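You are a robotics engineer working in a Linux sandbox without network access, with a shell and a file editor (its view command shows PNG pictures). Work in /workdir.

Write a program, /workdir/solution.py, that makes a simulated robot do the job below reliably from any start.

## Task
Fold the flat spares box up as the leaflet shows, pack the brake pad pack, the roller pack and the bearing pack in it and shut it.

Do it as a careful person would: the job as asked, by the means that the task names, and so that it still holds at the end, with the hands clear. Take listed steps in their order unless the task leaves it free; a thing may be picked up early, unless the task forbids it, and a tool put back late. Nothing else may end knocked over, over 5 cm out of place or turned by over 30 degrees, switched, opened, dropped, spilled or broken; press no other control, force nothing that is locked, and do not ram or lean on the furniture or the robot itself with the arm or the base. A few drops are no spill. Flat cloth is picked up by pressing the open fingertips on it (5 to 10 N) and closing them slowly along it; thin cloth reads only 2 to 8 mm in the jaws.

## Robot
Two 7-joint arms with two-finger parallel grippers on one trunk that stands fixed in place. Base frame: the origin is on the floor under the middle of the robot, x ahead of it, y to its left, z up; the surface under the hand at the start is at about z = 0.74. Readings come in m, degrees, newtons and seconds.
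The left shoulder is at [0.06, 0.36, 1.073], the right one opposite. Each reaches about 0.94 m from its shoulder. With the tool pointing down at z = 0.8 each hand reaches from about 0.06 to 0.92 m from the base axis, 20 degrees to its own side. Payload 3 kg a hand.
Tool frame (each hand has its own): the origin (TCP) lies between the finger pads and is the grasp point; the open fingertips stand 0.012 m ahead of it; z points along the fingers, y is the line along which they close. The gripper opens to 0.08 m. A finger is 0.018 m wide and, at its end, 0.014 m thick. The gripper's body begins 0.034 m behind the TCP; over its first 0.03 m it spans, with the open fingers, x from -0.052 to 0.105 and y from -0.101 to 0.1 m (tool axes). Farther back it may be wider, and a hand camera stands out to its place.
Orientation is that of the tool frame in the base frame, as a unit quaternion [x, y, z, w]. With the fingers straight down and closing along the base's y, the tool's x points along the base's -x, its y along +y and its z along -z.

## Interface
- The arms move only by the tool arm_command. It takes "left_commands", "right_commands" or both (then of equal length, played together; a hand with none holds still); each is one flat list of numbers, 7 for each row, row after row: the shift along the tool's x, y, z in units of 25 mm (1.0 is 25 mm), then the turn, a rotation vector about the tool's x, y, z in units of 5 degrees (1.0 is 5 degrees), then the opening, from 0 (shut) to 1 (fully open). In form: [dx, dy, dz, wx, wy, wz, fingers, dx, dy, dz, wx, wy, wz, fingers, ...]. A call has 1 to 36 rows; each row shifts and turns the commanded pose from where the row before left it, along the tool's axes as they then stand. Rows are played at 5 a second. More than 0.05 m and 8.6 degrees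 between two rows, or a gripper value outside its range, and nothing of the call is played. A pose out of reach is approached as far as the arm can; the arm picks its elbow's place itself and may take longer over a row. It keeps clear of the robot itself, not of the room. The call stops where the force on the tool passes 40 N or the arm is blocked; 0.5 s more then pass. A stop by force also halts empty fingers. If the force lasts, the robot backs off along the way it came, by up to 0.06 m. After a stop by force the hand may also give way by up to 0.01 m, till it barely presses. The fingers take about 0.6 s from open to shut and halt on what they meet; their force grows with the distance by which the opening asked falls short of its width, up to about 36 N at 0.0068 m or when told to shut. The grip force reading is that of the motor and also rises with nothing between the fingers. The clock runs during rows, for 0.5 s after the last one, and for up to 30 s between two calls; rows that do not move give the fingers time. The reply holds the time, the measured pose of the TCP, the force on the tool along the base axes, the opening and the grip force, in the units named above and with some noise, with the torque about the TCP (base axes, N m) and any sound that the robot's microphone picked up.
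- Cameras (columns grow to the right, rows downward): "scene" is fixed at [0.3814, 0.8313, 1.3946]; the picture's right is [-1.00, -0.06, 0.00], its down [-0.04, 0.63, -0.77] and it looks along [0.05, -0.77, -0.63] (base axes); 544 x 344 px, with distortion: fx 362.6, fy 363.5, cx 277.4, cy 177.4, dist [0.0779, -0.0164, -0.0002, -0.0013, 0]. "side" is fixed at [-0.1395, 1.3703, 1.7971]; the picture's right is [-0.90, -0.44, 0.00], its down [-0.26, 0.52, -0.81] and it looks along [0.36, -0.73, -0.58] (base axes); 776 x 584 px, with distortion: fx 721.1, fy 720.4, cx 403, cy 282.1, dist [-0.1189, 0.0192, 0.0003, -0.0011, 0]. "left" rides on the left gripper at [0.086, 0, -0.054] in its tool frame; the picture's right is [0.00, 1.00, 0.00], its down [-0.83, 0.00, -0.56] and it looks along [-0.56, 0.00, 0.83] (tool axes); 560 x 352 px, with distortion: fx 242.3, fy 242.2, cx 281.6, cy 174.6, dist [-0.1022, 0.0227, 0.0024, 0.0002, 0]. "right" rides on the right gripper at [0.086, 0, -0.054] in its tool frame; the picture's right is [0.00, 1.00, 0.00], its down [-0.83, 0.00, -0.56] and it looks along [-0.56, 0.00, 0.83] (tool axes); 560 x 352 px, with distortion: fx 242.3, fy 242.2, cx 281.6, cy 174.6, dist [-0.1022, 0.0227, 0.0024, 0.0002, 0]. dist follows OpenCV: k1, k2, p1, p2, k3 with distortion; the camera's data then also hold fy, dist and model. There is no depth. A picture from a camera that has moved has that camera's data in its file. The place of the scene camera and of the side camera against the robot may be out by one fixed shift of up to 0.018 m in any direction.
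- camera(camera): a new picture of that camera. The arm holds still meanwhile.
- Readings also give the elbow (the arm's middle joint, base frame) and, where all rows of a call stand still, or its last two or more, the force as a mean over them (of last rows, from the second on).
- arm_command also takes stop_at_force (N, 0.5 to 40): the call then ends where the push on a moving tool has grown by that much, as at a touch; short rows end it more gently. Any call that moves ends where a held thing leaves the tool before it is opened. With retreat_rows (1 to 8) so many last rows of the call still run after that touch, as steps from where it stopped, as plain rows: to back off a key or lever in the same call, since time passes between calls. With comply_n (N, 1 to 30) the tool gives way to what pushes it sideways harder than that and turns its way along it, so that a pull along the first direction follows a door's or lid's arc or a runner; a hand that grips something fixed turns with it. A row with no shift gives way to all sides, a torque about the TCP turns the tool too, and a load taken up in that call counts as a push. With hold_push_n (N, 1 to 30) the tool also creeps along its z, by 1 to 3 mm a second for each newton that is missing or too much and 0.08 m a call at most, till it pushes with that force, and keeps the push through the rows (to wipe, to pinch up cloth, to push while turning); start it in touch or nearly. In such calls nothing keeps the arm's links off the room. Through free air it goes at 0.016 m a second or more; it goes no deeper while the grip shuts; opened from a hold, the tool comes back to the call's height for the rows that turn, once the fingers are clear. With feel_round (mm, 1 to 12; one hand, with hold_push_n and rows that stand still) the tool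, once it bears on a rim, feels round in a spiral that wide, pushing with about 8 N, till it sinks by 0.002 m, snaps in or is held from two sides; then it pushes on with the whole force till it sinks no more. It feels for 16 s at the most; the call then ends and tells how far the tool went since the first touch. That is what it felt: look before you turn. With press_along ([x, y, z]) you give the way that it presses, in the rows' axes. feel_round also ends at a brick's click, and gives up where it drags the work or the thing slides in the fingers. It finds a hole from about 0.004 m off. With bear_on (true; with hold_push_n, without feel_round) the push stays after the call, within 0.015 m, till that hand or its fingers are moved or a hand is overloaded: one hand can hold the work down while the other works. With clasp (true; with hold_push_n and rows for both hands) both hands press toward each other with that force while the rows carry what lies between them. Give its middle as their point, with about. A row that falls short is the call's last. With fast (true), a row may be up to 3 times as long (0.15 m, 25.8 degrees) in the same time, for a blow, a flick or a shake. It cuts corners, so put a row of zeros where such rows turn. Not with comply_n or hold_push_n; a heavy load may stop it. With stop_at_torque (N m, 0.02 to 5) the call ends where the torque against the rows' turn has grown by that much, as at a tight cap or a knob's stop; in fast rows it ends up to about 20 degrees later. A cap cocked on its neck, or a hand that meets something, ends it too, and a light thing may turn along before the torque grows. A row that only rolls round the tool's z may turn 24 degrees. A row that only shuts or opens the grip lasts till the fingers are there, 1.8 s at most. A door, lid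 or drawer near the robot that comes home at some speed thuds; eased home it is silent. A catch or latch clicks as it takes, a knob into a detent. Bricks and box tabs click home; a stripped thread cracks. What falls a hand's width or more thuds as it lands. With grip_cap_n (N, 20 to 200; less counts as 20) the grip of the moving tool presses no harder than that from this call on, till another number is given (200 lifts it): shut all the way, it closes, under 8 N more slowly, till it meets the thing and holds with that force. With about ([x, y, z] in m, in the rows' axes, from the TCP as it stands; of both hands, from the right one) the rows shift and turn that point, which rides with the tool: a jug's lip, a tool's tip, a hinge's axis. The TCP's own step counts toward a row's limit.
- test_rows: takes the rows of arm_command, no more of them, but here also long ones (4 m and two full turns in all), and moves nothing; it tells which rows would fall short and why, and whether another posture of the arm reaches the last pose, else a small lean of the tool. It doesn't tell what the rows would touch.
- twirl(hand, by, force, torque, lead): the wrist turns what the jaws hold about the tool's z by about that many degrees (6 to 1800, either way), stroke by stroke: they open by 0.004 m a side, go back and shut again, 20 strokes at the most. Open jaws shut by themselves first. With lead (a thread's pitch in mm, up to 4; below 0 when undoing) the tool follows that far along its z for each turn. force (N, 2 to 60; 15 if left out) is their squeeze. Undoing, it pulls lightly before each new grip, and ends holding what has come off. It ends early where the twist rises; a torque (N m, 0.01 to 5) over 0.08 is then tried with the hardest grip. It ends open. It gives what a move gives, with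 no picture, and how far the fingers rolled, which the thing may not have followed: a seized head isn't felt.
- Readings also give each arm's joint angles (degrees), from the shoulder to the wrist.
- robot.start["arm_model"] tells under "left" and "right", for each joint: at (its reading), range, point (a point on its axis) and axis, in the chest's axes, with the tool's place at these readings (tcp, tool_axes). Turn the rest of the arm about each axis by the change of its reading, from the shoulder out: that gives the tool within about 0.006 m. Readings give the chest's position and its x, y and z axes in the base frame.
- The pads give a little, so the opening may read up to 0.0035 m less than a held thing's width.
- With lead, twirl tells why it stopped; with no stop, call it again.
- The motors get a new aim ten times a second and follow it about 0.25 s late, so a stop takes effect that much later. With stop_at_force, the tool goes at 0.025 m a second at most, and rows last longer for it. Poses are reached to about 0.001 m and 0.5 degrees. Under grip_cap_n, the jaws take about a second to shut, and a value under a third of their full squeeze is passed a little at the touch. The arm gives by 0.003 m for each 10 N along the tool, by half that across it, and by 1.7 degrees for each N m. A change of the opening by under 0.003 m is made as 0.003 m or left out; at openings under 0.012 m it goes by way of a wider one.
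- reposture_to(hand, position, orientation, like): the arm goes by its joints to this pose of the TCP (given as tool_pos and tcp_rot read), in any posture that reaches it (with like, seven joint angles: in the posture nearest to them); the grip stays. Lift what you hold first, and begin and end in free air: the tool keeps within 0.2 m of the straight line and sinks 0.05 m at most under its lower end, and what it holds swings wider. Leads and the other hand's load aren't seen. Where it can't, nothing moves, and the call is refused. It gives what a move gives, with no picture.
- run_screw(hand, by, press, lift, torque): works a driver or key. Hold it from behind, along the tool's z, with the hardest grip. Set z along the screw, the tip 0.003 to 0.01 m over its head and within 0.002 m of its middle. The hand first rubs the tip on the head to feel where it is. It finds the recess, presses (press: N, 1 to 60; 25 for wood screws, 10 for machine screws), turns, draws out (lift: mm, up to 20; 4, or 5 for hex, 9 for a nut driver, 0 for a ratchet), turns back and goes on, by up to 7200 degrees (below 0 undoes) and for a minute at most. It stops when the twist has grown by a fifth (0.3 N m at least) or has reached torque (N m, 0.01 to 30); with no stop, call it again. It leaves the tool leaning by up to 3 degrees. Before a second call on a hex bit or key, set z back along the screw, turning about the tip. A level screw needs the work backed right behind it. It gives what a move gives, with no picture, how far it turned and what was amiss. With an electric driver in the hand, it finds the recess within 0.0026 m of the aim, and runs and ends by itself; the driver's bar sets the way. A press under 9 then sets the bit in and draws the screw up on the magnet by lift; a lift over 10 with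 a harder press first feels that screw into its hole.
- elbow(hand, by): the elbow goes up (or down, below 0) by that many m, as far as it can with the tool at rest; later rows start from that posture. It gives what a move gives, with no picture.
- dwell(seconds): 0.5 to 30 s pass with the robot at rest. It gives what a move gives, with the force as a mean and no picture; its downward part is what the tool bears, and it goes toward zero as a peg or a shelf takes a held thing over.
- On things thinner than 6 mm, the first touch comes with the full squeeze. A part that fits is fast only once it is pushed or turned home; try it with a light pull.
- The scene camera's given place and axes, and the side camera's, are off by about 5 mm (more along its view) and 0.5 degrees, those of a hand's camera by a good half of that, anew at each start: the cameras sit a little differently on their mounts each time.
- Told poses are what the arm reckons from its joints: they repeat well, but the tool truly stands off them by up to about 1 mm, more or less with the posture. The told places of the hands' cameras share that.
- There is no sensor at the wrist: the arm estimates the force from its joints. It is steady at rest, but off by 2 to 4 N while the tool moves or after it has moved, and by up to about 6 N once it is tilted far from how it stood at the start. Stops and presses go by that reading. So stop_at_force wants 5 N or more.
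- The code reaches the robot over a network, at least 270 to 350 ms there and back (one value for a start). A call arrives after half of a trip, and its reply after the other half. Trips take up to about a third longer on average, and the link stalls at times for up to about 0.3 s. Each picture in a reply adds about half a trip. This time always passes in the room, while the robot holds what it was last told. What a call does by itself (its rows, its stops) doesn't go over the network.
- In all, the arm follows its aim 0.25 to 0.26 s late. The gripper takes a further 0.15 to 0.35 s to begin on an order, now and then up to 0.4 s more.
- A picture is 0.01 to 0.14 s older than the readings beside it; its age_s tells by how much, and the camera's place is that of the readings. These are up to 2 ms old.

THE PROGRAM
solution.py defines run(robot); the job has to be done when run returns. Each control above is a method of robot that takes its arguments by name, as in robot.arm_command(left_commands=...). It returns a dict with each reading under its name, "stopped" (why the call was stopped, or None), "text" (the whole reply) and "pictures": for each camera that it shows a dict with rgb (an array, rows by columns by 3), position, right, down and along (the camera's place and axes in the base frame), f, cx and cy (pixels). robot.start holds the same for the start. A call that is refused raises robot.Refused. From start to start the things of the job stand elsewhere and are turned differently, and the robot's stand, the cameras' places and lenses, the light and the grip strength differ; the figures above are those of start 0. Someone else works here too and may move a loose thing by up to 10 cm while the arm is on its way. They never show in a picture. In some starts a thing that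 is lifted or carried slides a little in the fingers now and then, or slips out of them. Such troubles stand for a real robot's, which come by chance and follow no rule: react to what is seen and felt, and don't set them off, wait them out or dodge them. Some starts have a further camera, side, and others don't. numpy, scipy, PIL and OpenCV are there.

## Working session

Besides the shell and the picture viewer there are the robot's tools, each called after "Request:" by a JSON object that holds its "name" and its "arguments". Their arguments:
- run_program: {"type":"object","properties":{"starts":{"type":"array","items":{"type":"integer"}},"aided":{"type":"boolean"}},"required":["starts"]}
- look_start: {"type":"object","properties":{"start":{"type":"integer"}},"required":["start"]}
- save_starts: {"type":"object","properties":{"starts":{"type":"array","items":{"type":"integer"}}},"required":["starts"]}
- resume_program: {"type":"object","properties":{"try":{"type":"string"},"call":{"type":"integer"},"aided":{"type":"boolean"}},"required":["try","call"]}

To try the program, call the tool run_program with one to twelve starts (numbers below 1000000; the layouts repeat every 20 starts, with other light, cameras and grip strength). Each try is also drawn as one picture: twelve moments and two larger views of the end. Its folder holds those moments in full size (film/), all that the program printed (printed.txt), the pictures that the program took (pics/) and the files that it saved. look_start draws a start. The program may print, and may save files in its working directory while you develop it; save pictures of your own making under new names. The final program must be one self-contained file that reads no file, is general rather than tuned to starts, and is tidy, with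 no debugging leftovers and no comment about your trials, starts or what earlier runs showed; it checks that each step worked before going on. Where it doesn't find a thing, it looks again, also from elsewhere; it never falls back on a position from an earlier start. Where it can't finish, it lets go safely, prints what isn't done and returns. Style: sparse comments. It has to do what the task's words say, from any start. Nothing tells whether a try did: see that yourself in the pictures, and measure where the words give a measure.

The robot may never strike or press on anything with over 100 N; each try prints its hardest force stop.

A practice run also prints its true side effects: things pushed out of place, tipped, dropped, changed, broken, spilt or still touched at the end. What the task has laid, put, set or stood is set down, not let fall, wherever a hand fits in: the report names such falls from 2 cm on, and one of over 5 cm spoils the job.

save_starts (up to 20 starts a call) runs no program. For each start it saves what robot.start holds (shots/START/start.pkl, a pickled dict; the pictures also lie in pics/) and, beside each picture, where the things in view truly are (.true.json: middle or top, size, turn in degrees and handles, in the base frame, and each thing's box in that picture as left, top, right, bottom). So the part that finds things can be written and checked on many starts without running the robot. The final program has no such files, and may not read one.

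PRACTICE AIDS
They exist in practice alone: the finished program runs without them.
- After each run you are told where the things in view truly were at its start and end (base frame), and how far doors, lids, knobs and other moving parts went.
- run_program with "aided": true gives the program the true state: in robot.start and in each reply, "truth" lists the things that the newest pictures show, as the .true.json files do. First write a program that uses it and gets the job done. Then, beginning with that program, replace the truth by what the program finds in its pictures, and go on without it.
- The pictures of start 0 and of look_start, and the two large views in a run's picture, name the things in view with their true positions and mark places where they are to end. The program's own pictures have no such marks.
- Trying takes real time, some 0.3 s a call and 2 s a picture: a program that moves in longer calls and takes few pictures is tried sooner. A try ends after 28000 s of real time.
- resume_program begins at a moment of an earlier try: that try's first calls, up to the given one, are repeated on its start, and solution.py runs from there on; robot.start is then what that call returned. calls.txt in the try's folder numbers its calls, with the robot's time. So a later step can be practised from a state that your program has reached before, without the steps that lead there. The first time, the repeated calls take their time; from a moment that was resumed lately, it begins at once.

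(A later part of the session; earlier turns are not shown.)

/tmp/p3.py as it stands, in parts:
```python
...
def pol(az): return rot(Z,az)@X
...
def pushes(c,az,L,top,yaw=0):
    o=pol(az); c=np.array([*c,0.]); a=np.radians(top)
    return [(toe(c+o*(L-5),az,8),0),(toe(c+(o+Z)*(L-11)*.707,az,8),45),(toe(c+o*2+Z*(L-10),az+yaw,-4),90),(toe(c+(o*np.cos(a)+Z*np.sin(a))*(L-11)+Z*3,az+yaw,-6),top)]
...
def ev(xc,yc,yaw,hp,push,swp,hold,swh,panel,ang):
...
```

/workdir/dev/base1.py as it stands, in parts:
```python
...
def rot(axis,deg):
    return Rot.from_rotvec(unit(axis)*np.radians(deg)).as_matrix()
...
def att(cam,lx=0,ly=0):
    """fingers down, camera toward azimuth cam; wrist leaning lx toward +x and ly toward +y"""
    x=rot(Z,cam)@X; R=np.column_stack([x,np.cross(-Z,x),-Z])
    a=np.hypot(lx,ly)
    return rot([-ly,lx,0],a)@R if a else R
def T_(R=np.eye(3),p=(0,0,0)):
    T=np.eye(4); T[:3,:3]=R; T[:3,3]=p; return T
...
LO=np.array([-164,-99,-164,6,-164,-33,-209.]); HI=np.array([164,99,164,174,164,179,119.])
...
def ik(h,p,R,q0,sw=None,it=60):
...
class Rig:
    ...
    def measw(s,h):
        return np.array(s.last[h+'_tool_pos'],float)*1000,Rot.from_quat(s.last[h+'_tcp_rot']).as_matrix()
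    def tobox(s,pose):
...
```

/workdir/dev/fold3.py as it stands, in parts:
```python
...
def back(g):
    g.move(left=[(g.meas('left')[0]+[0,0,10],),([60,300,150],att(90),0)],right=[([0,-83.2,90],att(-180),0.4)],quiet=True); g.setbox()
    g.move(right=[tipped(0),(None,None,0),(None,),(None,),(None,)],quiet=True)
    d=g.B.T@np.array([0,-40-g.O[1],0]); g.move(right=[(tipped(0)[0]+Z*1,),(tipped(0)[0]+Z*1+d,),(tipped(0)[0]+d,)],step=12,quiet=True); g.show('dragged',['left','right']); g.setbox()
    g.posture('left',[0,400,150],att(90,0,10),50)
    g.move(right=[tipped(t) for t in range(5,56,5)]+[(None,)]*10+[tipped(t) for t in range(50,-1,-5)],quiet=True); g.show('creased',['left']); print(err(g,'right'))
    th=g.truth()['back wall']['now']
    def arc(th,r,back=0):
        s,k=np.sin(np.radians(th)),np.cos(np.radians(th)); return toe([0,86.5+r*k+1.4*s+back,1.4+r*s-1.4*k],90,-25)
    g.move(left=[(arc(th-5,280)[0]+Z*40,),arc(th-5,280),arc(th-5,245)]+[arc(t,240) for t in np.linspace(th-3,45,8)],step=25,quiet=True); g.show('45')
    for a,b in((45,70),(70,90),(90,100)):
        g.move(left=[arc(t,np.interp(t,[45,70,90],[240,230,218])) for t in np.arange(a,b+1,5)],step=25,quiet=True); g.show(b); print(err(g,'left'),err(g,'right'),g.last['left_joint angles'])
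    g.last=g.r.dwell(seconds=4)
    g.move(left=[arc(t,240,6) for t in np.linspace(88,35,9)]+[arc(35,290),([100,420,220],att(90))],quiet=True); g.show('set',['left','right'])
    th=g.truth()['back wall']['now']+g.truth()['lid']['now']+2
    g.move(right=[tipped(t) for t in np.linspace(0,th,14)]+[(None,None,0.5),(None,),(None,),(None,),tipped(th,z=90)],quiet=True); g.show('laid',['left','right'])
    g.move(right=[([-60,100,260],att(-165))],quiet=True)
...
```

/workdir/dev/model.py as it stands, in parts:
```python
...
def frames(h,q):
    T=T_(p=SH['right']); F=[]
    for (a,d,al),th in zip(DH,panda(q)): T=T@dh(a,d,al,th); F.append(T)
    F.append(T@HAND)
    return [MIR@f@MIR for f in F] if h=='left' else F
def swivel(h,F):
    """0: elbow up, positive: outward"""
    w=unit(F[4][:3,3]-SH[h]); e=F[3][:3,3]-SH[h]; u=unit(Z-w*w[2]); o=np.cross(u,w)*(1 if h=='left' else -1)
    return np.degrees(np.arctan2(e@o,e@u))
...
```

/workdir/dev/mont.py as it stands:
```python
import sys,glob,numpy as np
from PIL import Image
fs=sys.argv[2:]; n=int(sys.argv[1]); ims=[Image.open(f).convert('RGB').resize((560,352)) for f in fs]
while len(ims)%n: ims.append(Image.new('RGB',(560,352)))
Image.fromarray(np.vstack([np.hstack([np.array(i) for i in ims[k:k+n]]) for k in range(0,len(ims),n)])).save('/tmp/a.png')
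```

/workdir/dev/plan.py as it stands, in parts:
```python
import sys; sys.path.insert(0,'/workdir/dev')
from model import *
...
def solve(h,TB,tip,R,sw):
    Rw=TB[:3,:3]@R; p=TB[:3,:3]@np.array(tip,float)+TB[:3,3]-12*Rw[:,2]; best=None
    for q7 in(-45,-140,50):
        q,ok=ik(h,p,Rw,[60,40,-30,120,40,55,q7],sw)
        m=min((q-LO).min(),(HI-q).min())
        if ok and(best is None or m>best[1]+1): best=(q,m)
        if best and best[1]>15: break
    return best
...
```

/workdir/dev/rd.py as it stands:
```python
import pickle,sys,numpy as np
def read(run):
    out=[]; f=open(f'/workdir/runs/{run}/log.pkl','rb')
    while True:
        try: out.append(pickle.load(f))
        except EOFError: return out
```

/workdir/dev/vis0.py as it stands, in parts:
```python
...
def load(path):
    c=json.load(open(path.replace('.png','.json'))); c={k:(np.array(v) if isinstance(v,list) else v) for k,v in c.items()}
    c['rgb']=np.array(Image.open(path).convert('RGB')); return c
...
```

```bash
cd /workdir; cat > /tmp/p5.py <<'E'
import sys; sys.path.insert(0,'/tmp')
from p3 import *
import p3
p3.tray={}
def TBt(x,y,yaw,th=0):
    T=T_(rot(Z,yaw),[x,y,740]); return T,T
p3.TBt=TBt
def hold(az,lean): return att(az,*(pol(az)[:2]*lean))
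f=lambda r:'-' if r is None else ' '.join('%.0f'%a[0]+(a[1]+a[2] if len(a)>1 and a[0]<14 else '') for a in r)
for yc,yaw in itertools.product((100,60),(0,10,20)):
    print('far',yc,yaw,*[f(ev(xc,yc,yaw,'left',pushes((91.5,15),0,53.5,155,0),55,([-45,-10,6],hold(-170,17)),35,'rs',{})) for xc in(375,450,540)],sep=' | ')
    print('near',yc,yaw,*[f(ev(xc,yc,yaw,'right',pushes((-91.5,-15),180,53.5,155,15),35,([38,10,6],hold(0,15)),55,'ls',{'rs':90})) for xc in(375,450,540)],sep=' | ')
E
python3 /tmp/p5.py; python3 - <<'E'
import json
for s in range(20):
    T={}
    for c in('scene','side','left','right'):
        try: T.update({t['name']:t for t in json.load(open(f'/workdir/shots/{s}/pics/000_{c}.true.json'))['things']})
        except FileNotFoundError: pass
    b=T['flat spares box']; l=T.get('leaflet')
    print(s,b['centre'][:2],b['yaw'],'leaf',l and (l['centre'][:2],l['yaw']),*[(T[n]['centre'][:2],T[n]['yaw']) if n in T else None for n in('brake pad pack','roller pack','bearing pack')])
E
```

```text
far | 100 | 0 | 29 15 22 3 | 22 15 22 13 | 8l.w5r.w6b 15 22 26
near | 100 | 0 | 13l.w5r.w6b 10l.bodyB.rs 30 15 | 2l.w5r.w6b 10l.bodyB.rs 30 26 | 0l.w5r.w6 10l.bodyB.rs 30 31
far | 100 | 10 | 29 15 24 11 | 29 15 24 22 | 22 15 24 29
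near | 100 | 10 | 20 10l.bodyB.rs 30 25 | 15 10l.bodyB.rs 30 35 | 0l.w5r.w6b 10l.bodyB.rs 30 31
far | 100 | 20 | 29 15 30 20 | 29 15 30 32 | 29 15 30 30
near | 100 | 20 | 20 10l.bodyB.rs 30 36 | 20 10l.bodyB.rs 30 35 | 15 10l.bodyB.rs 30 32
far | 60 | 0 | 29 15 22 1 | 26 15 22 12 | 10l.w5r.w6b 15 22 25
near | 60 | 0 | 17 10l.bodyB.rs 30 13 | 5l.w5r.w6b 10l.bodyB.rs 30 25 | 0l.w5r.w6 10l.bodyB.rs 30 30
far | 60 | 10 | 29 15 24 10 | 29 15 24 21 | 26 15 24 28
near | 60 | 10 | 20 10l.bodyB.rs 30 24 | 19 10l.bodyB.rs 30 34 | 2l.w5r.w6b 10l.bodyB.rs 30 30
far | 60 | 20 | 29 15 30 19 | 29 15 30 31 | 29 15 30 29
near | 60 | 20 | 20 10l.bodyB.rs 30 30 | 20 10l.bodyB.rs 30 34 | 19 10l.bodyB.rs 30 31
0 [0.424, 0.101] 28.0 leaf ([0.738, 0.221], -100.0) ([0.5, -0.187], 162.0) ([0.398, -0.166], -122.0) ([0.308, -0.127], -135.0)
1 [0.468, 0.262] -5.0 leaf ([0.751, 0.251], -102.0) ([0.381, -0.174], 15.0) ([0.529, -0.141], -27.0) ([0.407, -0.078], 32.0)
2 [0.449, 0.109] -1.0 leaf ([0.822, 0.07], -86.0) ([0.438, -0.238], -107.0) ([0.619, -0.097], -84.0) ([0.553, -0.288], -136.0)
3 [0.412, 0.055] 7.0 leaf ([0.751, 0.285], -78.0) ([0.333, -0.18], 125.0) ([0.462, -0.253], 105.0) ([0.593, -0.128], 89.0)
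4 [0.491, 0.104] -5.0 leaf ([0.776, 0.161], -98.0) ([0.353, -0.164], 145.0) ([0.375, -0.283], -162.0) ([0.473, -0.189], -166.0)
5 [0.439, 0.104] -6.0 leaf ([0.721, 0.184], -87.0) ([0.663, -0.103], 98.0) ([0.383, -0.188], -46.0) ([0.543, -0.196], 156.0)
6 [0.466, 0.101] -1.0 leaf ([0.79, 0.177], -87.0) ([0.499, -0.216], 54.0) ([0.345, -0.142], -88.0) ([0.258, -0.203], -64.0)
7 [0.466, 0.185] -32.0 leaf None ([0.453, -0.246], 30.0) ([0.372, -0.147], -93.0) ([0.587, -0.13], 125.0)
8 [0.433, 0.325] -14.0 leaf ([0.713, 0.267], -88.0) ([0.382, -0.042], -139.0) ([0.515, -0.186], -29.0) ([0.544, 0.027], 91.0)
9 [0.503, 0.165] -19.0 leaf None ([0.49, -0.122], -41.0) ([0.671, -0.195], -165.0) ([0.681, -0.019], -18.0)
10 [0.407, 0.083] 10.0 leaf ([0.823, 0.163], -95.0) ([0.447, -0.259], 27.0) ([0.554, -0.22], 171.0) ([0.447, -0.158], 86.0)
11 [0.538, 0.15] -28.0 leaf ([0.89, 0.227], -86.0) ([0.437, -0.236], -109.0) ([0.652, -0.15], -123.0) ([0.563, -0.179], -94.0)
12 [0.414, 0.204] 11.0 leaf ([0.715, 0.253], -92.0) ([0.306, -0.018], -65.0) ([0.348, -0.141], 43.0) ([0.459, -0.095], -122.0)
13 [0.402, 0.223] 4.0 leaf ([0.749, 0.195], -99.0) ([0.291, -0.12], -78.0) ([0.446, -0.044], -167.0) ([0.475, -0.149], -132.0)
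14 [0.435, 0.184] 8.0 leaf ([0.795, 0.275], -81.0) ([0.504, -0.212], 2.0) ([0.432, -0.12], 87.0) ([0.597, -0.23], -26.0)
15 [0.442, 0.039] 9.0 leaf ([0.754, 0.231], -102.0) ([0.362, -0.223], 39.0) ([0.494, -0.35], 38.0) ([0.524, -0.194], 177.0)
16 [0.562, 0.112] -7.0 leaf ([0.827, 0.174], -92.0) ([0.419, -0.108], -50.0) ([0.365, -0.242], -104.0) ([0.594, -0.128], 16.0)
17 [0.474, 0.135] 18.0 leaf None ([0.646, -0.158], 177.0) ([0.632, -0.271], -142.0) ([0.676, -0.081], -84.0)
18 [0.482, 0.086] -1.0 leaf ([0.748, 0.276], -84.0) ([0.347, -0.121], 165.0) ([0.425, -0.21], 160.0) ([0.293, -0.207], -84.0)
19 [0.398, 0.117] -20.0 leaf ([0.779, 0.248], -90.0) ([0.326, -0.133], 146.0) ([0.535, -0.196], 93.0) ([0.61, 0.044], 178.0)
```

```bash
cd /workdir; python3 - <<'E'
import sys; sys.path.insert(0,'dev')
from rd import *
from model import *
L=read('037_start2')
for i,(n,kw,o) in enumerate(L):
    if 'left_joint angles' not in o: continue
    s=' '.join('%s %s sw %3.0f %s'%(h[0],np.round(np.array(o[h+'_tool_pos'])*1000).astype(int),swivel(h,frames(h,o[h+'_joint angles'])),np.round(o[h+'_joint angles']).astype(int)) for h in('left','right'))
    if i%3==0: print(i,o['t'],s.replace('  ',' '))
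E
```

```text
0 0.0 l [ 664 141 1018] sw  2 [ 14 19  7 101 -3 60 22] r [ 452 -246 1047] sw -2 [ 10 -23  6 146  3 57 14]
6 12.9 l [600 147 953] sw 52 [ -48  52  82 115 -57  68 -124] r [385 50 952] sw 37 [-29 36 86 131 -58 56 78]
9 20.3 l [609 131 757] sw 51 [ -34  64  58 113 -83  50 -110] r [401 76 758] sw 39 [ -1 52 52 122 -87 45 98]
12 29.8 l [584 134 787] sw 50 [ -38  59  62 120 -82  50 -107] r [396 78 758] sw 40 [ -1 52 52 122 -87 45 98]
15 47.8 l [506 139 772] sw 52 [ -42  60  64 126 -70  55 -111] r [396 79 758] sw 40 [ 0 52 52 122 -87 45 98]
18 54.3 l [491 148 769] sw 54 [ -43  62  64 125 -63  60 -117] r [294 88 842] sw 43 [ -9 47 69 131 -63 50 104]
21 61.0 l [492 147 757] sw 54 [ -42  63  63 124 -64  59 -117] r [284 87 754] sw 47 [ -2 57 57 126 -66 45 102]
24 70.5 l [496 147 757] sw 54 [ -42  63  62 124 -64  58 -116] r [285 87 758] sw 47 [ -3 57 58 127 -66 45 101]
27 88.9 l [495 147 757] sw 54 [ -42  63  62 124 -64  58 -116] r [323 83 851] sw 44 [-12 47 70 129 -62 52 85]
33 99.3 l [508 261 882] sw 30 [-70 31 79 142 -49 42 -44] r [449 -68 756] sw 58 [-40 66 63 132 -88 45 -4]
36 107.6 l [523 173 790] sw 35 [-39 43 55 131 -63 39 -26] r [449 -68 756] sw 58 [-40 66 63 132 -88 44 -5]
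39 123.5 l [303 230 790] sw -6 [ -97  -9 143 170  63  6 -106] r [449 -68 756] sw 58 [-40 66 63 132 -88 44 -5]
42 136.9 l [371 172 790] sw -16 [ -88 -21 132 156  58  18 -100] r [449 -68 756] sw 58 [-40 66 63 132 -88 44 -5]
45 144.2 l [449 281 768] sw 12 [-29 23 30 154 -18  6 -73] r [449 -48 862] sw 55 [-40 57 79 132 -70 61 -7]
48 154.2 l [449 281 756] sw 11 [-24 25 26 153 -20  4 -72] r [526 52 790] sw 59 [-15 69 65 104 -73 62 -10]
51 166.6 l [449 281 756] sw 11 [-24 25 26 153 -20  4 -72] r [544 11 850] sw 57 [-23 63 71 109 -68 65 -14]
54 172.9 l [449 281 756] sw 11 [-24 25 26 153 -20  4 -71] r [526 87 842] sw 58 [-11 66 69 100 -68 66 -10]
57 181.9 l [450 281 756] sw 11 [-24 25 26 153 -20  4 -71] r [370 52 790] sw 56 [-17 62 68 126 -78 57 10]
60 193.9 l [450 281 756] sw 11 [-24 25 26 153 -20  4 -71] r [368 86 794] sw 56 [-11 63 67 122 -75 57 10]
63 200.2 l [450 263 882] sw -4 [-38 -5 54 156  8 28 -82] r [451 -38 881] sw 55 [-39 56 81 130 -68 62 -7]
66 209.1 l [449 150 755] sw 11 [ -4  28  23 145 -37  9 -128] r [ 451 -102 757] sw 53 [-34 60 64 131 -81 60 -4]
69 218.6 l [450 150 755] sw 11 [ -4  28  23 145 -37  9 -128] r [451 -57 828] sw 53 [-33 56 73 129 -71 66 -5]
72 230.4 l [450 150 755] sw 11 [ -4  28  23 144 -37  9 -128] r [452 24 854] sw 58 [-29 62 75 124 -72 58 -4]
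75 241.9 l [450 266 861] sw  1 [-42  1 56 156 23 23 -98] r [452 -28 905] sw 56 [-39 56 84 129 -65 66 -8]
78 249.8 l [451 281 756] sw 11 [-21 24 24 154 -8  4 -80] r [ 452 -107 827] sw 42 [-42 45 69 138 -66 46 77]
81 261.3 l [451 281 756] sw 11 [-21 24 24 154 -8  4 -80] r [452 43 788] sw 46 [-13 56 59 118 -67 50 86]
```

```bash
cd /workdir; cat > /tmp/p6.py <<'E'
import sys; sys.path.insert(0,'/workdir/dev')
from plan import *
def best(h,TB,tip,R,sw):
    Rw=TB[:3,:3]@R; p=TB[:3,:3]@np.array(tip,float)+TB[:3,3]-12*Rw[:,2]; b=None
    for q0 in([-50,50,80,130,-60,55,-45],[-50,50,80,130,-60,55,-140],[-90,40,100,150,-50,50,-60]):
        q,ok=ik(h,p,Rw,q0,sw); m=min((q-LO).min(),(HI-q).min())
        if ok and(b is None or m>b[1]): b=(q,m)
    return b
for yc,yaw in((80,8),(40,8),(0,8)):
  TB=T_(rot(Z,yaw),[400,yc,740])
  for sw in(0,30,60,80):
    o=[]
    for tip in([-147,120,38],[-70,135,38],[-85,60,38],[0,165,3]):
        b=best('left',TB,tip,att(90),sw); o.append('-' if b is None else str(np.round(b[0]).astype(int)).replace('  ',' '))
    print(yc,yaw,sw,*o)
E
python3 /tmp/p6.py
```

```text
80 8 0 - [ 31  6  0 172 -1  2 -49] [ 43  9  0 165  0  5 -39] [ 11 19  0 161 -35  0 -35]
80 8 30 [-55 30 73 170 -90 28 23] [-60 31 69 164 -83 29  6] [-40 32 65 158 -77 30 14] [-52 36 53 154 -87 28 -1]
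80 8 60 [-67 58 75 171 -99 56 20] [-73 59 75 164 -95 57  7] [-54 61 74 157 -92 57 17] [-72 62 67 155 -98 55 -3]
80 8 80 [ -73  76  73 172 -105  74  17] [ -78  78  74 165 -102  75  4] [-59 80 76 157 -99 75 16] [ -80  81  69 155 -105  73  -6]
40 8 0 - [ 38  8  0 169  0  4 -44] [ 48 12  0 160  0  8 -34] [ 25 19  0 161 -5  0 -52]
40 8 30 [-43 31 70 166 -85 29 27] [-49 32 67 161 -80 29 11] [-30 33 62 153 -73 31 17] [-44 37 52 152 -84 28  3]
40 8 60 [-55 59 75 166 -96 56 26] [-62 60 74 160 -93 57 13] [-45 62 74 152 -90 58 21] [-64 63 67 152 -97 55  3]
40 8 80 [ -61  78  74 167 -103  75  23] [ -68  79  75 161 -101  75  11] [-50 81 76 152 -98 76 20] [ -72  81  70 153 -104  73  0]
0 8 0 [ 56  8  0 169  0  3 -26] [ 43 10  0 164  0  6 -39] [ 52 14  0 155  0 11 -30] [ 32 20  0 157 -1  3 -50]
0 8 30 [-32 32 67 161 -80 29 29] [-39 33 64 157 -76 30 14] [-21 35 59 149 -69 31 18] [-36 37 51 149 -81 29  6]
0 8 60 [-45 60 75 161 -94 57 31] [-53 61 74 156 -91 57 17] [-36 62 73 147 -88 58 24] [-56 63 67 149 -95 56  7]
0 8 80 [ -51  79  75 161 -101  75  28] [-59 80 76 156 -99 75 16] [-42 82 77 147 -97 76 23] [ -63  82  71 150 -103  73  5]
```

```bash
cd /workdir; cat > /tmp/lay.py <<'E'
import numpy as np,sys
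from scipy.optimize import differential_evolution
S=[(80,50),(68,46),(48,48)]
def rect(c,a,l,w):
    u=np.array([np.cos(a),np.sin(a)]); v=np.array([-u[1],u[0]]); return np.array([c+u*i*l/2+v*j*w/2 for i,j in((1,1),(1,-1),(-1,-1),(-1,1))]),u,v
def sep(A,B):
    return max(max((A[0]@n).min()-(B[0]@n).max(),(B[0]@n).min()-(A[0]@n).max()) for n in(A[1],A[2],B[1],B[2]))
def ins(P,x,y0,y1): return min(x-abs(P[:,0]).max(),P[:,1].min()-y0,y1-P[:,1].max())
def terms(p,order):
    out=[];done=[]
    for i in order:
        c=p[4*i:4*i+2]; a=np.radians(p[4*i+2]); l,w=S[i]; A=rect(c,a,l,w); g=c+A[1]*p[4*i+3]*(l>50)
        out.append(ins(A[0],84,-70,80))
        out.append(ins(rect(g,a,21,w+6+54)[0],90,-78.4,82))
        out.append(108-rect(g,a,62,204)[0][:,1].max())
        for B in done: out+= [sep(A,B),sep(rect(g,a,19,w+6+35),B)]
        done.append(A)
    return np.array(out)
for order in([0,1,2],[2,1,0]):
  for seed in range(3):
    r=differential_evolution(lambda p:-terms(p,order).min(),[(-60,60),(-50,55),(0,180),(-14,14)]*3,seed=seed,maxiter=260,popsize=8,tol=1e-3,polish=False,mutation=(0.4,0.9),recombination=0.9)
    print(order,round(-r.fun,1),np.round(r.x).reshape(3,4).tolist(),flush=True)
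E
timeout 550 python3 /tmp/lay.py
```

```text
[0, 1, 2] 7.3 [[27.0, -23.0, 90.0, 7.0], [-40.0, -14.0, 1.0, 0.0], [27.0, 49.0, 90.0, -9.0]]
[0, 1, 2] 7.0 [[-36.0, 18.0, 118.0, -14.0], [30.0, 39.0, 90.0, 14.0], [28.0, -33.0, 109.0, -2.0]]
[0, 1, 2] 7.8 [[27.0, -22.0, 90.0, 3.0], [-41.0, -17.0, 179.0, 3.0], [-27.0, 43.0, 105.0, -0.0]]
[2, 1, 0] 5.5 [[37.0, 10.0, 120.0, 11.0], [-34.0, 33.0, 74.0, 11.0], [-30.0, -34.0, 73.0, 0.0]]
[2, 1, 0] 7.3 [[30.0, -7.0, 139.0, -11.0], [-36.0, -23.0, 139.0, 2.0], [-29.0, 49.0, 90.0, 0.0]]
[2, 1, 0] 0.7 [[31.0, 39.0, 90.0, 10.0], [24.0, -35.0, 90.0, -2.0], [-47.0, -1.0, 143.0, -7.0]]
```

```bash
cd /workdir; ls runs/044_start2/pics runs/040_start2/pics | grep png; python3 dev/mont.py 2 runs/037_start2/pics/043_left.png runs/037_start2/pics/044_right.png $(ls runs/044_start2/pics/*left.png | tail -2) $(ls runs/044_start2/pics/*right.png | tail -2)
```

```text
113_left.png
114_right.png
115_side.png
131_left.png
132_right.png
133_left.png
134_right.png
135_side.png
155_left.png
156_right.png
186_left.png
187_right.png
188_side.png
```

View /tmp/a.png

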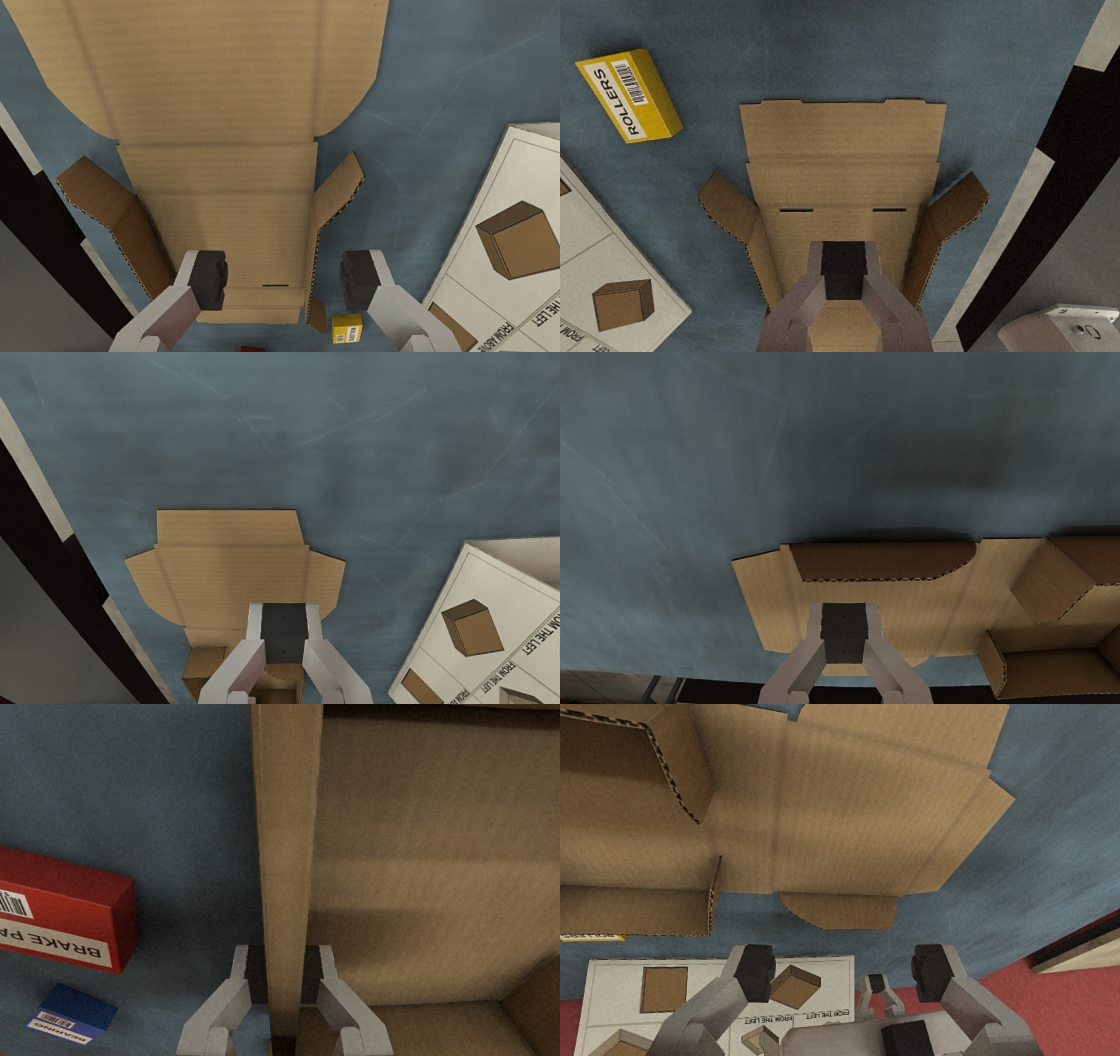

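```bash
mkdir -p /workdir/src; cd /workdir/src; cat > a_rig.py <<'E'
"""Folds the flat spares box, packs the three packs in it and shuts it.

Lengths are in mm and angles in degrees. Poses are those of the fingertips in a work frame that lies on the table,
mostly the box's own: origin in the middle of its base, y toward the lid, x toward the wall farther from the robot.
"""
import cv2
import numpy as np
from scipy.spatial.transform import Rotation

X, Y, Z = np.eye(3)
HANDS = ('left', 'right')
TABLE = 740.0
TIP = 12.0
CARD = 2.8


class Trouble(Exception):
    pass


def sin(a):
    return np.sin(np.radians(a))


def cos(a):
    return np.cos(np.radians(a))


def unit(v):
    return np.asarray(v, float) / np.linalg.norm(v)


def wrap(a, period=360):
    return (a + period / 2) % period - period / 2


def rot(axis, angle):
    return Rotation.from_rotvec(unit(axis) * np.radians(angle)).as_matrix()


def rotvec(R):
    return np.degrees(Rotation.from_matrix(R).as_rotvec())


def pol(az):
    return np.array([cos(az), sin(az), 0.0])


def rigid(R=np.eye(3), p=(0, 0, 0)):
    T = np.eye(4)
    T[:3, :3], T[:3, 3] = R, p
    return T


def att(az, lean=0):
    """Fingers down, the hand's camera toward azimuth az, the wrist leaning that way by lean."""
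    return rot(pol(az + 90), lean) @ np.column_stack([pol(az), pol(az + 90) * -1, -Z])


# ---------------------------------------------------------------- arms

SHOULDER = {'left': np.array([60, 360, 1073.0]), 'right': np.array([60, -360, 1073.0])}
LINKS = [(0, 0, 0), (0, 0, -90), (0, 316, 90), (82.5, 0, 90), (-82.5, 384, -90), (0, 0, 90), (88, 0, 90)]
JOINT_SIGN, JOINT_ZERO = np.array([1, 1, 1, -1, 1, -1, 1]), np.array([0, 0, 0, 0, 0, 180, 45])
JOINT_LO, JOINT_HI = np.array([-164, -99, -164, 6, -164, -33, -209]), np.array([164, 99, 164, 174, 164, 179, 119])


def link_frames(hand, q):
    T, frames = rigid(p=SHOULDER['right']), []
    for (a, d, twist), angle in zip(LINKS, JOINT_SIGN * np.asarray(q) + JOINT_ZERO):
        ct, st, c, s = cos(twist), sin(twist), cos(angle), sin(angle)
        T = T @ np.array([[c, -s, 0, a], [s * ct, c * ct, -st, -d * st], [s * st, c * st, ct, d * ct], [0, 0, 0, 1]])
        frames.append(T)
    frames.append(T @ rigid(rot(Z, 135), 207 * Z))
    mirror = np.diag([1, -1 if hand == 'left' else 1, 1, 1])
    return [mirror @ f @ mirror for f in frames]


def swivel(hand, q):
    """How far the elbow is swung outward from straight up."""
    frames = link_frames(hand, q)
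    wrist, elbow = unit(frames[4][:3, 3] - SHOULDER[hand]), frames[3][:3, 3] - SHOULDER[hand]
    up = unit(Z - wrist * wrist[2])
    return np.degrees(np.arctan2(elbow @ np.cross(up, wrist) * (1 if hand == 'left' else -1), elbow @ up))


def joints_for(hand, p, R, elbow):
    """Joint angles for a pose of the TCP, as far from their limits as can be found."""
    def miss(q):
        T = link_frames(hand, q)[-1]
        return np.r_[(p - T[:3, 3]) / 5, rotvec(R @ T[:3, :3].T), 0.3 * wrap(elbow - swivel(hand, q))]

    found = []
    for roll in (-45, -140, 50):
        q = np.array([0, 50, 50, 125, -60, 45, roll], float)
        for _ in range(30):
            e = miss(q)
            if np.abs(e).max() < 0.05:
                break
            J = np.column_stack([(e - miss(q + 0.01 * d)) / 0.01 for d in np.eye(7)])
            dq = np.linalg.solve(J.T @ J + 1e-4 * np.eye(7), J.T @ e)
            q = np.clip(q + dq * min(1, 20 / np.abs(dq).max()), JOINT_LO, JOINT_HI)
        found.append((min((q - JOINT_LO).min(), (JOINT_HI - q).min()) - 20 * np.abs(e).max(), tuple(q)))
    return list(max(found)[1])


def way(p=None, R=None, gap=None):
    """A waypoint; what is left out stays as it is."""
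    return None if p is None else np.array(p, float), R, gap


STILL = way()


class Rig:
    def __init__(self, robot):
        self.robot, self.reply, self.heard = robot, robot.start, ''
        self.origin, self.axes = TABLE * Z, np.eye(3)
        self.target = {h: self.tcp(h) for h in HANDS}
        self.opening = {h: self.gap(h) for h in HANDS}

    def set_frame(self, x=0.0, y=0.0, yaw=0.0):
        self.origin, self.axes = np.array([x, y, TABLE]), rot(Z, yaw)

    def tcp(self, hand):
        return (1000 * np.array(self.reply[hand + '_tool_pos']),
                Rotation.from_quat(self.reply[hand + '_tcp_rot']).as_matrix())

    def _to_frame(self, p, R):
        return self.axes.T @ (p + TIP * R[:, 2] - self.origin), self.axes.T @ R

    def _to_tcp(self, p, R):
        R = self.axes @ R
        return self.origin + self.axes @ p - TIP * R[:, 2], R

    def tip(self, hand):
        return self._to_frame(*self.tcp(hand))

    def aim(self, hand):
        return self._to_frame(*self.target[hand])

    def lag(self, hand):
        return self.tip(hand)[0] - self.aim(hand)[0]

    def force(self, hand):
        return self.axes.T @ np.array(self.reply[hand + '_contact_force'])

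    def gap(self, hand):
        return min(80.0, 1000 * self.reply[hand + '_finger_gap'])

    def _rows(self, hand, waypoints, step, turn):
        (p0, R0), gap, rows = self.aim(hand), self.opening[hand], []
        for p, R, g in waypoints:
            p, R, gap = p0 if p is None else p, R0 if R is None else R, gap if g is None else g
            w = rotvec(R0.T @ R)
            n = int(np.ceil(max(1, np.linalg.norm(p - p0) / step, np.linalg.norm(w) / turn) - 1e-6))
            rows += [(p0 + (p - p0) * k / n, R0 @ Rotation.from_rotvec(np.radians(w) * k / n).as_matrix(), gap)
                     for k in range(1, n + 1)]
            p0, R0 = p, R
        return rows

    def move(self, step=35, turn=8, options=None, **paths):
        """Plays the waypoints of one hand or both. True if stop_at_force ended the move."""
        plan = {h: self._rows(h, path, step, turn) for h, path in paths.items()}
        done, total = 0, max(map(len, plan.values()))
        while done < total:
            commands = {}
            for hand, rows in plan.items():
                numbers = []
                for k in range(done, min(done + 36, total)):
                    p, R, self.opening[hand] = rows[min(k, len(rows) - 1)]
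                    (p0, R0), (p, R) = self.target[hand], self._to_tcp(p, R)
                    numbers += [*R0.T @ (p - p0) / 25, *rotvec(R0.T @ R) / 5, self.opening[hand] / 80]
                    self.target[hand] = p, R
                commands[hand + '_commands'] = [float(v) for v in numbers]
            self.reply = self.robot.arm_command(**commands, **(options or {}))
            self.heard += str(self.reply.get('heard', ''))
            why = self.reply['stopped']
            if not why:
                done += 36
                continue
            if 'held thing left' in why:
                plan.update({h: [(*self.aim(h), self.opening[h])] for h in HANDS if h not in plan})
            self.target = {h: self.tcp(h) for h in HANDS}
            if 'as was asked' in why:
                return True
            if 'held thing left' not in why:
                raise Trouble(why)
            done += max(1, int(why.split('row ')[1].split()[0].strip(':')) - 1)
        return False

    def go(self, hand, *waypoints, **how):
        return self.move(**{hand: waypoints}, **how)

    def wait(self, seconds):
        self.reply = self.robot.dwell(seconds=seconds)

    def posture(self, hand, p, R, elbow):
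        """Goes to a pose in free air and arrives with the elbow swung outward by elbow."""
        p, R = self._to_tcp(np.array(p, float), R)
        self.reply = self.robot.reposture_to(
            hand=hand, position=[float(v) for v in p / 1000], like=[float(v) for v in joints_for(hand, p, R, elbow)],
            orientation=[float(v) for v in Rotation.from_matrix(R).as_quat()])
        self.target[hand] = self.tcp(hand)
        if self.reply['stopped']:
            self.target = {h: self.tcp(h) for h in HANDS}
            raise Trouble(self.reply['stopped'])
E
cat > c_steps.py <<'E'


# ---------------------------------------------------------------- hand work

def press(g, hand, x, y, az, lean, gap=60, depth=8.5, top=95):
    """Holds the card down with the fingertips; the arm's own give makes the force."""
    z = CARD + 9 * abs(sin(lean))
    g.go(hand, way([x, y, top], att(az, lean), gap), way([x, y, z + 10]))
    g.go(hand, *[way([x, y, z + dz]) for dz in (6, 3, 1.5, 0, -1.2, -3, -5.5, -depth, -depth)])
    log('press', hand, g.lag(hand), g.force(hand))


def let_up(g, hand, z=100):
    x, y, _ = g.tip(hand)[0]
    return [way([x, y, 14]), way([x, y, z])]


def toe(p, az, lean):
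    """Shut fingers with their camera toward az and the lower edge of their other side at p."""
    R = att(az, lean)
    return way(p + 9 * R[:, 0], R, 0)


def lift_edge(g, hand, hinge, az, length, top=42):
    """Pushes against the cut edge of a flat panel and lifts it by friction, so that its crease leaves it ajar."""
    out, lean = pol(az), -6

    def at(r, z):
        return toe(hinge + out * r + Z * z, az, lean)

    def felt():
        p, R = g.tip(hand)
        p = p - 9 * R[:, 0] - hinge
        return p @ out, p[2]

    g.go(hand, at(length + 9, 90), at(length + 9, 14), at(length + 9, 7), at(length + 9, 3.5))
    g.go(hand, at(length + 9, -1.6), STILL, step=1.1)
    level = felt()[1]
    g.go(hand, at(length + 9, level + 0.5), at(length + 4, level + 0.5), step=2)
    idle, r = g.force(hand) @ out, length - 2.5
    while True:
        g.go(hand, at(r, level + 0.3), STILL, step=1.5)
        push, give = g.force(hand) @ out - idle, felt()[0] - r
        if give > 7 or (give > 3 and push > 8.5):
            break
        if r < length - 15:
            raise Trouble('the edge of the card is not where it was seen')
        r -= np.clip((10.5 - push) / 3, 1, 2.5)
    hinge = hinge + out * (felt()[0] - length)
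    log('lift', hand, 'lev %.1f z %.1f edge %.1f give %.1f push %.1f' % (level, felt()[1], r + give - length, give, push))

    def arc(angle, r):
        return at(r * cos(angle), level + r * sin(angle))

    g.go(hand, *[arc(a, length - give - min(1.5, a / 8)) for a in np.arange(3, top + 1, 3)])
    log('  top r %.1f' % (np.hypot(felt()[0], felt()[1] - level) - length), g.force(hand)); show(g, 'top')
    g.go(hand, *[arc(a, length + 7) for a in np.linspace(top, 5, 5)], step=12)
    return hinge + Z * level


def bend(g, hand, hinge, az, length, top, hold, swing=0):
    """Gets under a panel that stands ajar and pushes it over to top, from where it springs back part of the way."""
    out = pol(az)

    def at(angle, back=0):
        lean = np.interp(angle, [30, 100], [-8, 6])
        normal = out * sin(angle) - Z * cos(angle)
        edge = hinge + Z * CARD / 2 + length * (out * cos(angle) + Z * sin(angle)) + normal * CARD / 2
        along = min(angle, 92.5 - lean)
        p = (edge - 11 * (out * cos(along) + Z * sin(along)) - out * np.interp(angle, [9, 19, 50, 70], [0, 3, 2, 0])
             + normal * (back - np.interp(angle, [50, 70], [0, 1.6])))
        p[2] = max(p[2], hinge[2] + 2)
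        return toe(p, az + swing * np.clip((angle - 20) / 40, 0, 1), lean)

    g.go(hand, *[at(a) for a in np.linspace(9, top, int(top / 5))], step=8)
    log('bend', g.lag(hand), g.force(hand)); show(g, 'top')
    g.wait(hold)
    g.go(hand, *[at(a, 4) for a in np.linspace(top, 70, 6)], way(at(70, 8)[0] + 60 * Z), step=20)


def fold_up(g, hand, x, y, az, length, top, hold=8, swing=0):
    hinge = lift_edge(g, hand, np.array([x, y, 0.0]), az, length)
    show(g, 'ajar')
    bend(g, hand, hinge, az, length, top, hold, swing)


def fold_ear(g, hand, sx, sy, top, start=-42):
    """Swings an ear in with one finger and pinches it toward its side wall with the other behind that."""
    R, z = att(90 * sy), 38
    wall = 91.5 + 46.6 / np.tan(np.radians(g.angle['far side' if sx > 0 else 'near side']))

    def at(angle, gap=48, back=0):
        r = 42 if angle < 90 else np.interp(angle, [90, 120], [25, 45])
        inward = r * sin(angle) - (CARD / 2 + back) * cos(angle) - (17 if angle < 90 else 0)
        outward = r * cos(angle) + (CARD / 2 + back) * sin(angle)
        gap = np.interp(angle, [0, 60], [0, gap])
        return way([sx * (wall - inward + gap / 2), sy * (92.8 + outward), z], R, gap)

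    first = at(start, back=9)
    pinch = at(top, CARD / 2 + 45 * sin(top) - CARD / 2 * cos(top))
    astride = way([sx * (wall - 17), pinch[0][1], z], R, 48)
    g.go(hand, way(first[0] + 60 * Z, R, first[2]), first)
    g.go(hand, *[at(a) for a in np.linspace(start, 120, int((120 - start) / 10) + 1)[1:]], astride, pinch, STILL, STILL, step=9)
    g.wait(6)
    show(g, 'pinched')
    last = at(85, back=4)
    g.go(hand, astride, STILL, STILL, at(120), at(100, back=3), last, way(last[0] + 60 * Z), step=12)


def roll_over(g):
    """Stands the front wall up, rolls its top and the inner wall over the ears and presses the tabs into their slots."""
    R = att(-180)

    def at(y, z, gap):
        """The pad of the finger nearer the lid at y."""
        return way([0, y - gap / 2, z], R, gap)

    def stand(angle, back=0):
        return at(-103.7 - 112 * cos(angle) - 1.4 * sin(angle) - back, 112 * sin(angle) - 1.4 * cos(angle) - 8.6, 60)

    def ray(angle):
        return np.array([sin(angle), cos(angle)])

    def over(angle, gap=None):
        r = 43 if angle < 90 else np.interp(angle, [90, 150], [31, 38])
        y, z = [-86.5, 54.7] + 6.7 * ray(angle / 2) + r * ray(angle) + 1.4 * ray(angle - 90)
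        return at(y - (13.5 if angle < 90 else 0), z, gap or y + 88.5)

    def down(angle):
        y, z = [-79.8, 54.5] + 45 * ray(angle) + 1.4 * ray(angle - 90)
        return at(y, max(z, 11.5), y + 88.5)

    start = min(g.angle['front wall'] + 2, 70)
    first = stand(start, 12)
    g.go('right', way(first[0] + 40 * Z, R, 60), first)
    g.go('right', *[stand(a) for a in np.linspace(start, 88, 8)], *[over(a, 60) for a in (22, 35, 50, 65, 80, 90)], step=8)
    show(g, 'over')
    g.go('right', over(100, 60), over(112, 60), over(112), STILL, STILL, *[over(a) for a in range(117, 134, 4)], STILL, step=5)
    show(g, '133')
    g.go('right', down(122), STILL, STILL, *[down(a) for a in range(126, 155, 4)], STILL, step=5)
    show(g, '154'); log(g.lag('right'), g.force('right'))
    # The tabs scrape over the base for the last degrees, so the fingers rise while they shut.
    g.go('right', *[w for gap, z in ((22, 11.5), (19, 13), (16, 14.5), (13, 16), (10, 16), (0, 16))
                    for w in (way([0, -88.2 + max(gap + 3, 9.5) / 2, z], R, gap), STILL, STILL, STILL)], step=2)
    show(g, 'pinched'); log(g.lag('right'), g.force('right'), g.gap('right'), g.heard)
    g.go('right', way(gap=24), STILL, STILL, STILL, way([0, -83.2, 11]), step=2)
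    g.go('right', way([0, -83.2, 2]), STILL, step=1.2)
    log(g.lag('right'), g.force('right'), g.heard)
    g.go('right', way([0, -83.2, 16]), way([0, -83.2, 100]))


def on_front_wall(tilt=0, z=25):
    """The right hand astride the front wall, with the tray tilted about its back crease."""
    Q, hinge = rot(X, -tilt), np.array([0, 86.5, CARD / 2])
    return way(hinge + Q @ ([0, -83.2, z] - hinge), Q @ att(-180))


def take_tray(g):
    g.go('right', way([0, -83.2, 100], att(-180), 36), on_front_wall(), way(gap=0), STILL, STILL)
    log('tray grip', g.gap('right'), g.lag('right'))


def leave_tray(g):
    g.go('right', way(gap=30), STILL, STILL, way([0, -83.2, 110]))


def slide_tray(g, x, y, yaw):
    take_tray(g)
    p, R, _ = on_front_wall()
    g.go('right', way(p + Z))
    g.set_frame(x, y, yaw)
    g.go('right', way(p + Z, R), way(p), step=12, turn=3)
    leave_tray(g)


def slide_blank(g, x, y, yaw):
    press(g, 'left', 0, 60, 90, 0, gap=80, depth=7, top=120)
    p, R = g.aim('left')
    g.set_frame(x, y, yaw)
    g.go('left', way(p, R), step=8, turn=2)
    g.go('left', *let_up(g, 'left', 200))
E
cat > /tmp/e.py <<'E'
np.set_printoptions(precision=1,suppress=True,linewidth=160)
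import pickle
log=print
class Logged:
    def __init__(s,robot):
        s._r=robot; s.start=robot.start; s.Refused=robot.Refused; s._f=open('log.pkl','wb'); s.T={}; s._put('start',{},robot.start)
    def _put(s,n,kw,out):
        pickle.dump((n,kw,out),s._f); s._f.flush()
        s.T.update({t['name'].replace('flat spares box ',''):t for t in out.get('truth',[])})
    def __getattr__(s,n):
        def call(**kw):
            out=getattr(s._r,n)(**kw); s._put(n,kw,out); return out
        return call
NAMES={'right side':'far side','left side':'near side','right back ear':'far back ear','left back ear':'near back ear','right front ear':'far front ear','left front ear':'near front ear','right lid wing':'far wing','left lid wing':'near wing','lid flap':'flap'}
def show(g,tag):
    T=g.robot.T; b=T.get('flat spares box')
    if not b: return
    ab=lambda n:''.join(w[0] for w in n.split()) if n!='lid' else n
    print('##',tag,'t',g.reply['t'],g.axes.T@(np.array(b['centre'])*1000-g.origin),b['yaw'],b['tilt'],' '.join(f"{ab(n)}={t['now']:.0f}" for n,t in sorted(T.items()) if 'now' in t and abs(t['now'])>0.5))
def look(g,tag,cams=HANDS):
    for c in cams: g.robot.camera(camera=c)
    show(g,'LOOK '+tag); T=g.robot.T; b=T['flat spares box']
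    g.box=(b['centre'][0]*1000,b['centre'][1]*1000,b['yaw']); g.set_frame(*g.box)
    g.angle={NAMES.get(n,n):t['now'] for n,t in T.items() if 'now' in t}
PACKS={'brake pad pack':(80,50,21),'roller pack':(68,46,20),'bearing pack':(48,48,19)}
def pack_pose(g,n):
    t=g.robot.T[n]; return t['centre'][0]*1000,t['centre'][1]*1000,t['yaw']
def pick(g,n):
    x,y,yaw=pack_pose(g,n); g.set_frame(); az=wrap(yaw+90,180)-90
    g.go('right',way([x,y,150],att(-90)),way(R=att(az),gap=PACKS[n][1]+22)); g.robot.camera(camera='right')
    g.go('right',way([x,y,30]),way([x,y,11]),step=25); g.go('right',way(gap=0),STILL,options=dict(grip_cap_n=25)); g.go('right',way([x,y,120])); log('picked',g.gap('right'),g.force('right'))
def put(g,n,x,y,az,floor=0):
    g.go('right',way([x,y,120],att(az)),way([x,y,floor+17])); g.go('right',way([x,y,floor+11]),STILL,step=1.5); log('put',g.lag('right'),g.force('right'))
    g.go('right',way(gap=PACKS[n][1]+7),STILL,STILL,way([x,y,150]))
E
cp /tmp/e.py dbg.py
cat > /tmp/r.py <<'E'
def sides(g):
    g.posture('left',[150,40,200],att(0),55); g.posture('right',[-60,-60,200],att(-170,10),38); look(g,'flat')
    press(g,'right',-45,-10,-170,17); fold_up(g,'left',91.5,15,0,53.5,158); look(g,'far side')
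    g.go('right',*let_up(g,'right',40),way([-150,-15,95],att(180),0))
    press(g,'left',38,10,0,15); look(g,'held'); fold_up(g,'right',-91.5,-15,180,53.5,158,swing=15); look(g,'near side')
    g.move(left=let_up(g,'left',130),right=[way([-60,-150,130],att(-130))])
def ears(g):
    g.move(left=[way([0,150,130],att(90),48)],right=[way([0,-150,130],att(-90),76)]); look(g,'sides')
    press(g,'right',0,-178,-90,10,76,8)
    fold_ear(g,'left',1,1,157); look(g,'ear'); g.posture('left',[-100,140,110],att(90),50); fold_ear(g,'left',-1,1,157); look(g,'ear')
    g.go('right',*let_up(g,'right',110)); press(g,'left',0,165,90,10,76,8); look(g,'held')
    fold_ear(g,'right',1,-1,138); look(g,'ear'); fold_ear(g,'right',-1,-1,138); g.go('right',way([0,-150,130])); look(g,'ears')
def front(g):
    fold_up(g,'right',0,-86.5,-90,112,90,hold=4); look(g,'front')
    roll_over(g); g.go('right',way([0,-150,130],att(-90))); look(g,'rolled')
    g.go('left',*let_up(g,'left',150))
def run(robot):
    g=Rig(Logged(robot)); look(g,'start',()); g.set_frame()
    g.move(left=[way([420,300,260],att(90))],right=[way([450,-200,260],att(-90))])
    pick(g,'roller pack'); put(g,'roller pack',660,-240,-180+10); g.go('right',way([450,-250,200],att(-90)))
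    look(g,'cleared'); slide_blank(g,450,50,15); look(g,'slid')
    sides(g); ears(g); front(g)
E
cd ..; cat src/a_rig.py src/c_steps.py src/dbg.py /tmp/r.py > solution.py; python3 -c "
import solution as s, numpy as np, time
print(s.att(90,10).round(2)); t=time.time(); print(np.round(s.joints_for('left',np.array([600,147,953.]),s.att(0),55)),time.time()-t)
import sys; sys.path.insert(0,'dev'); import plan; print(plan.att(90,0,10).round(2))"
```

```text
[[ 0.   1.  -0. ]
 [ 1.  -0.  -0.2]
 [-0.2  0.  -1. ]]
[ -49.   54.   83.  115.  -59.   70. -122.] 0.04397106170654297
[[ 0.   1.   0. ]
 [ 1.  -0.  -0.2]
 [-0.2  0.  -1. ]]
```

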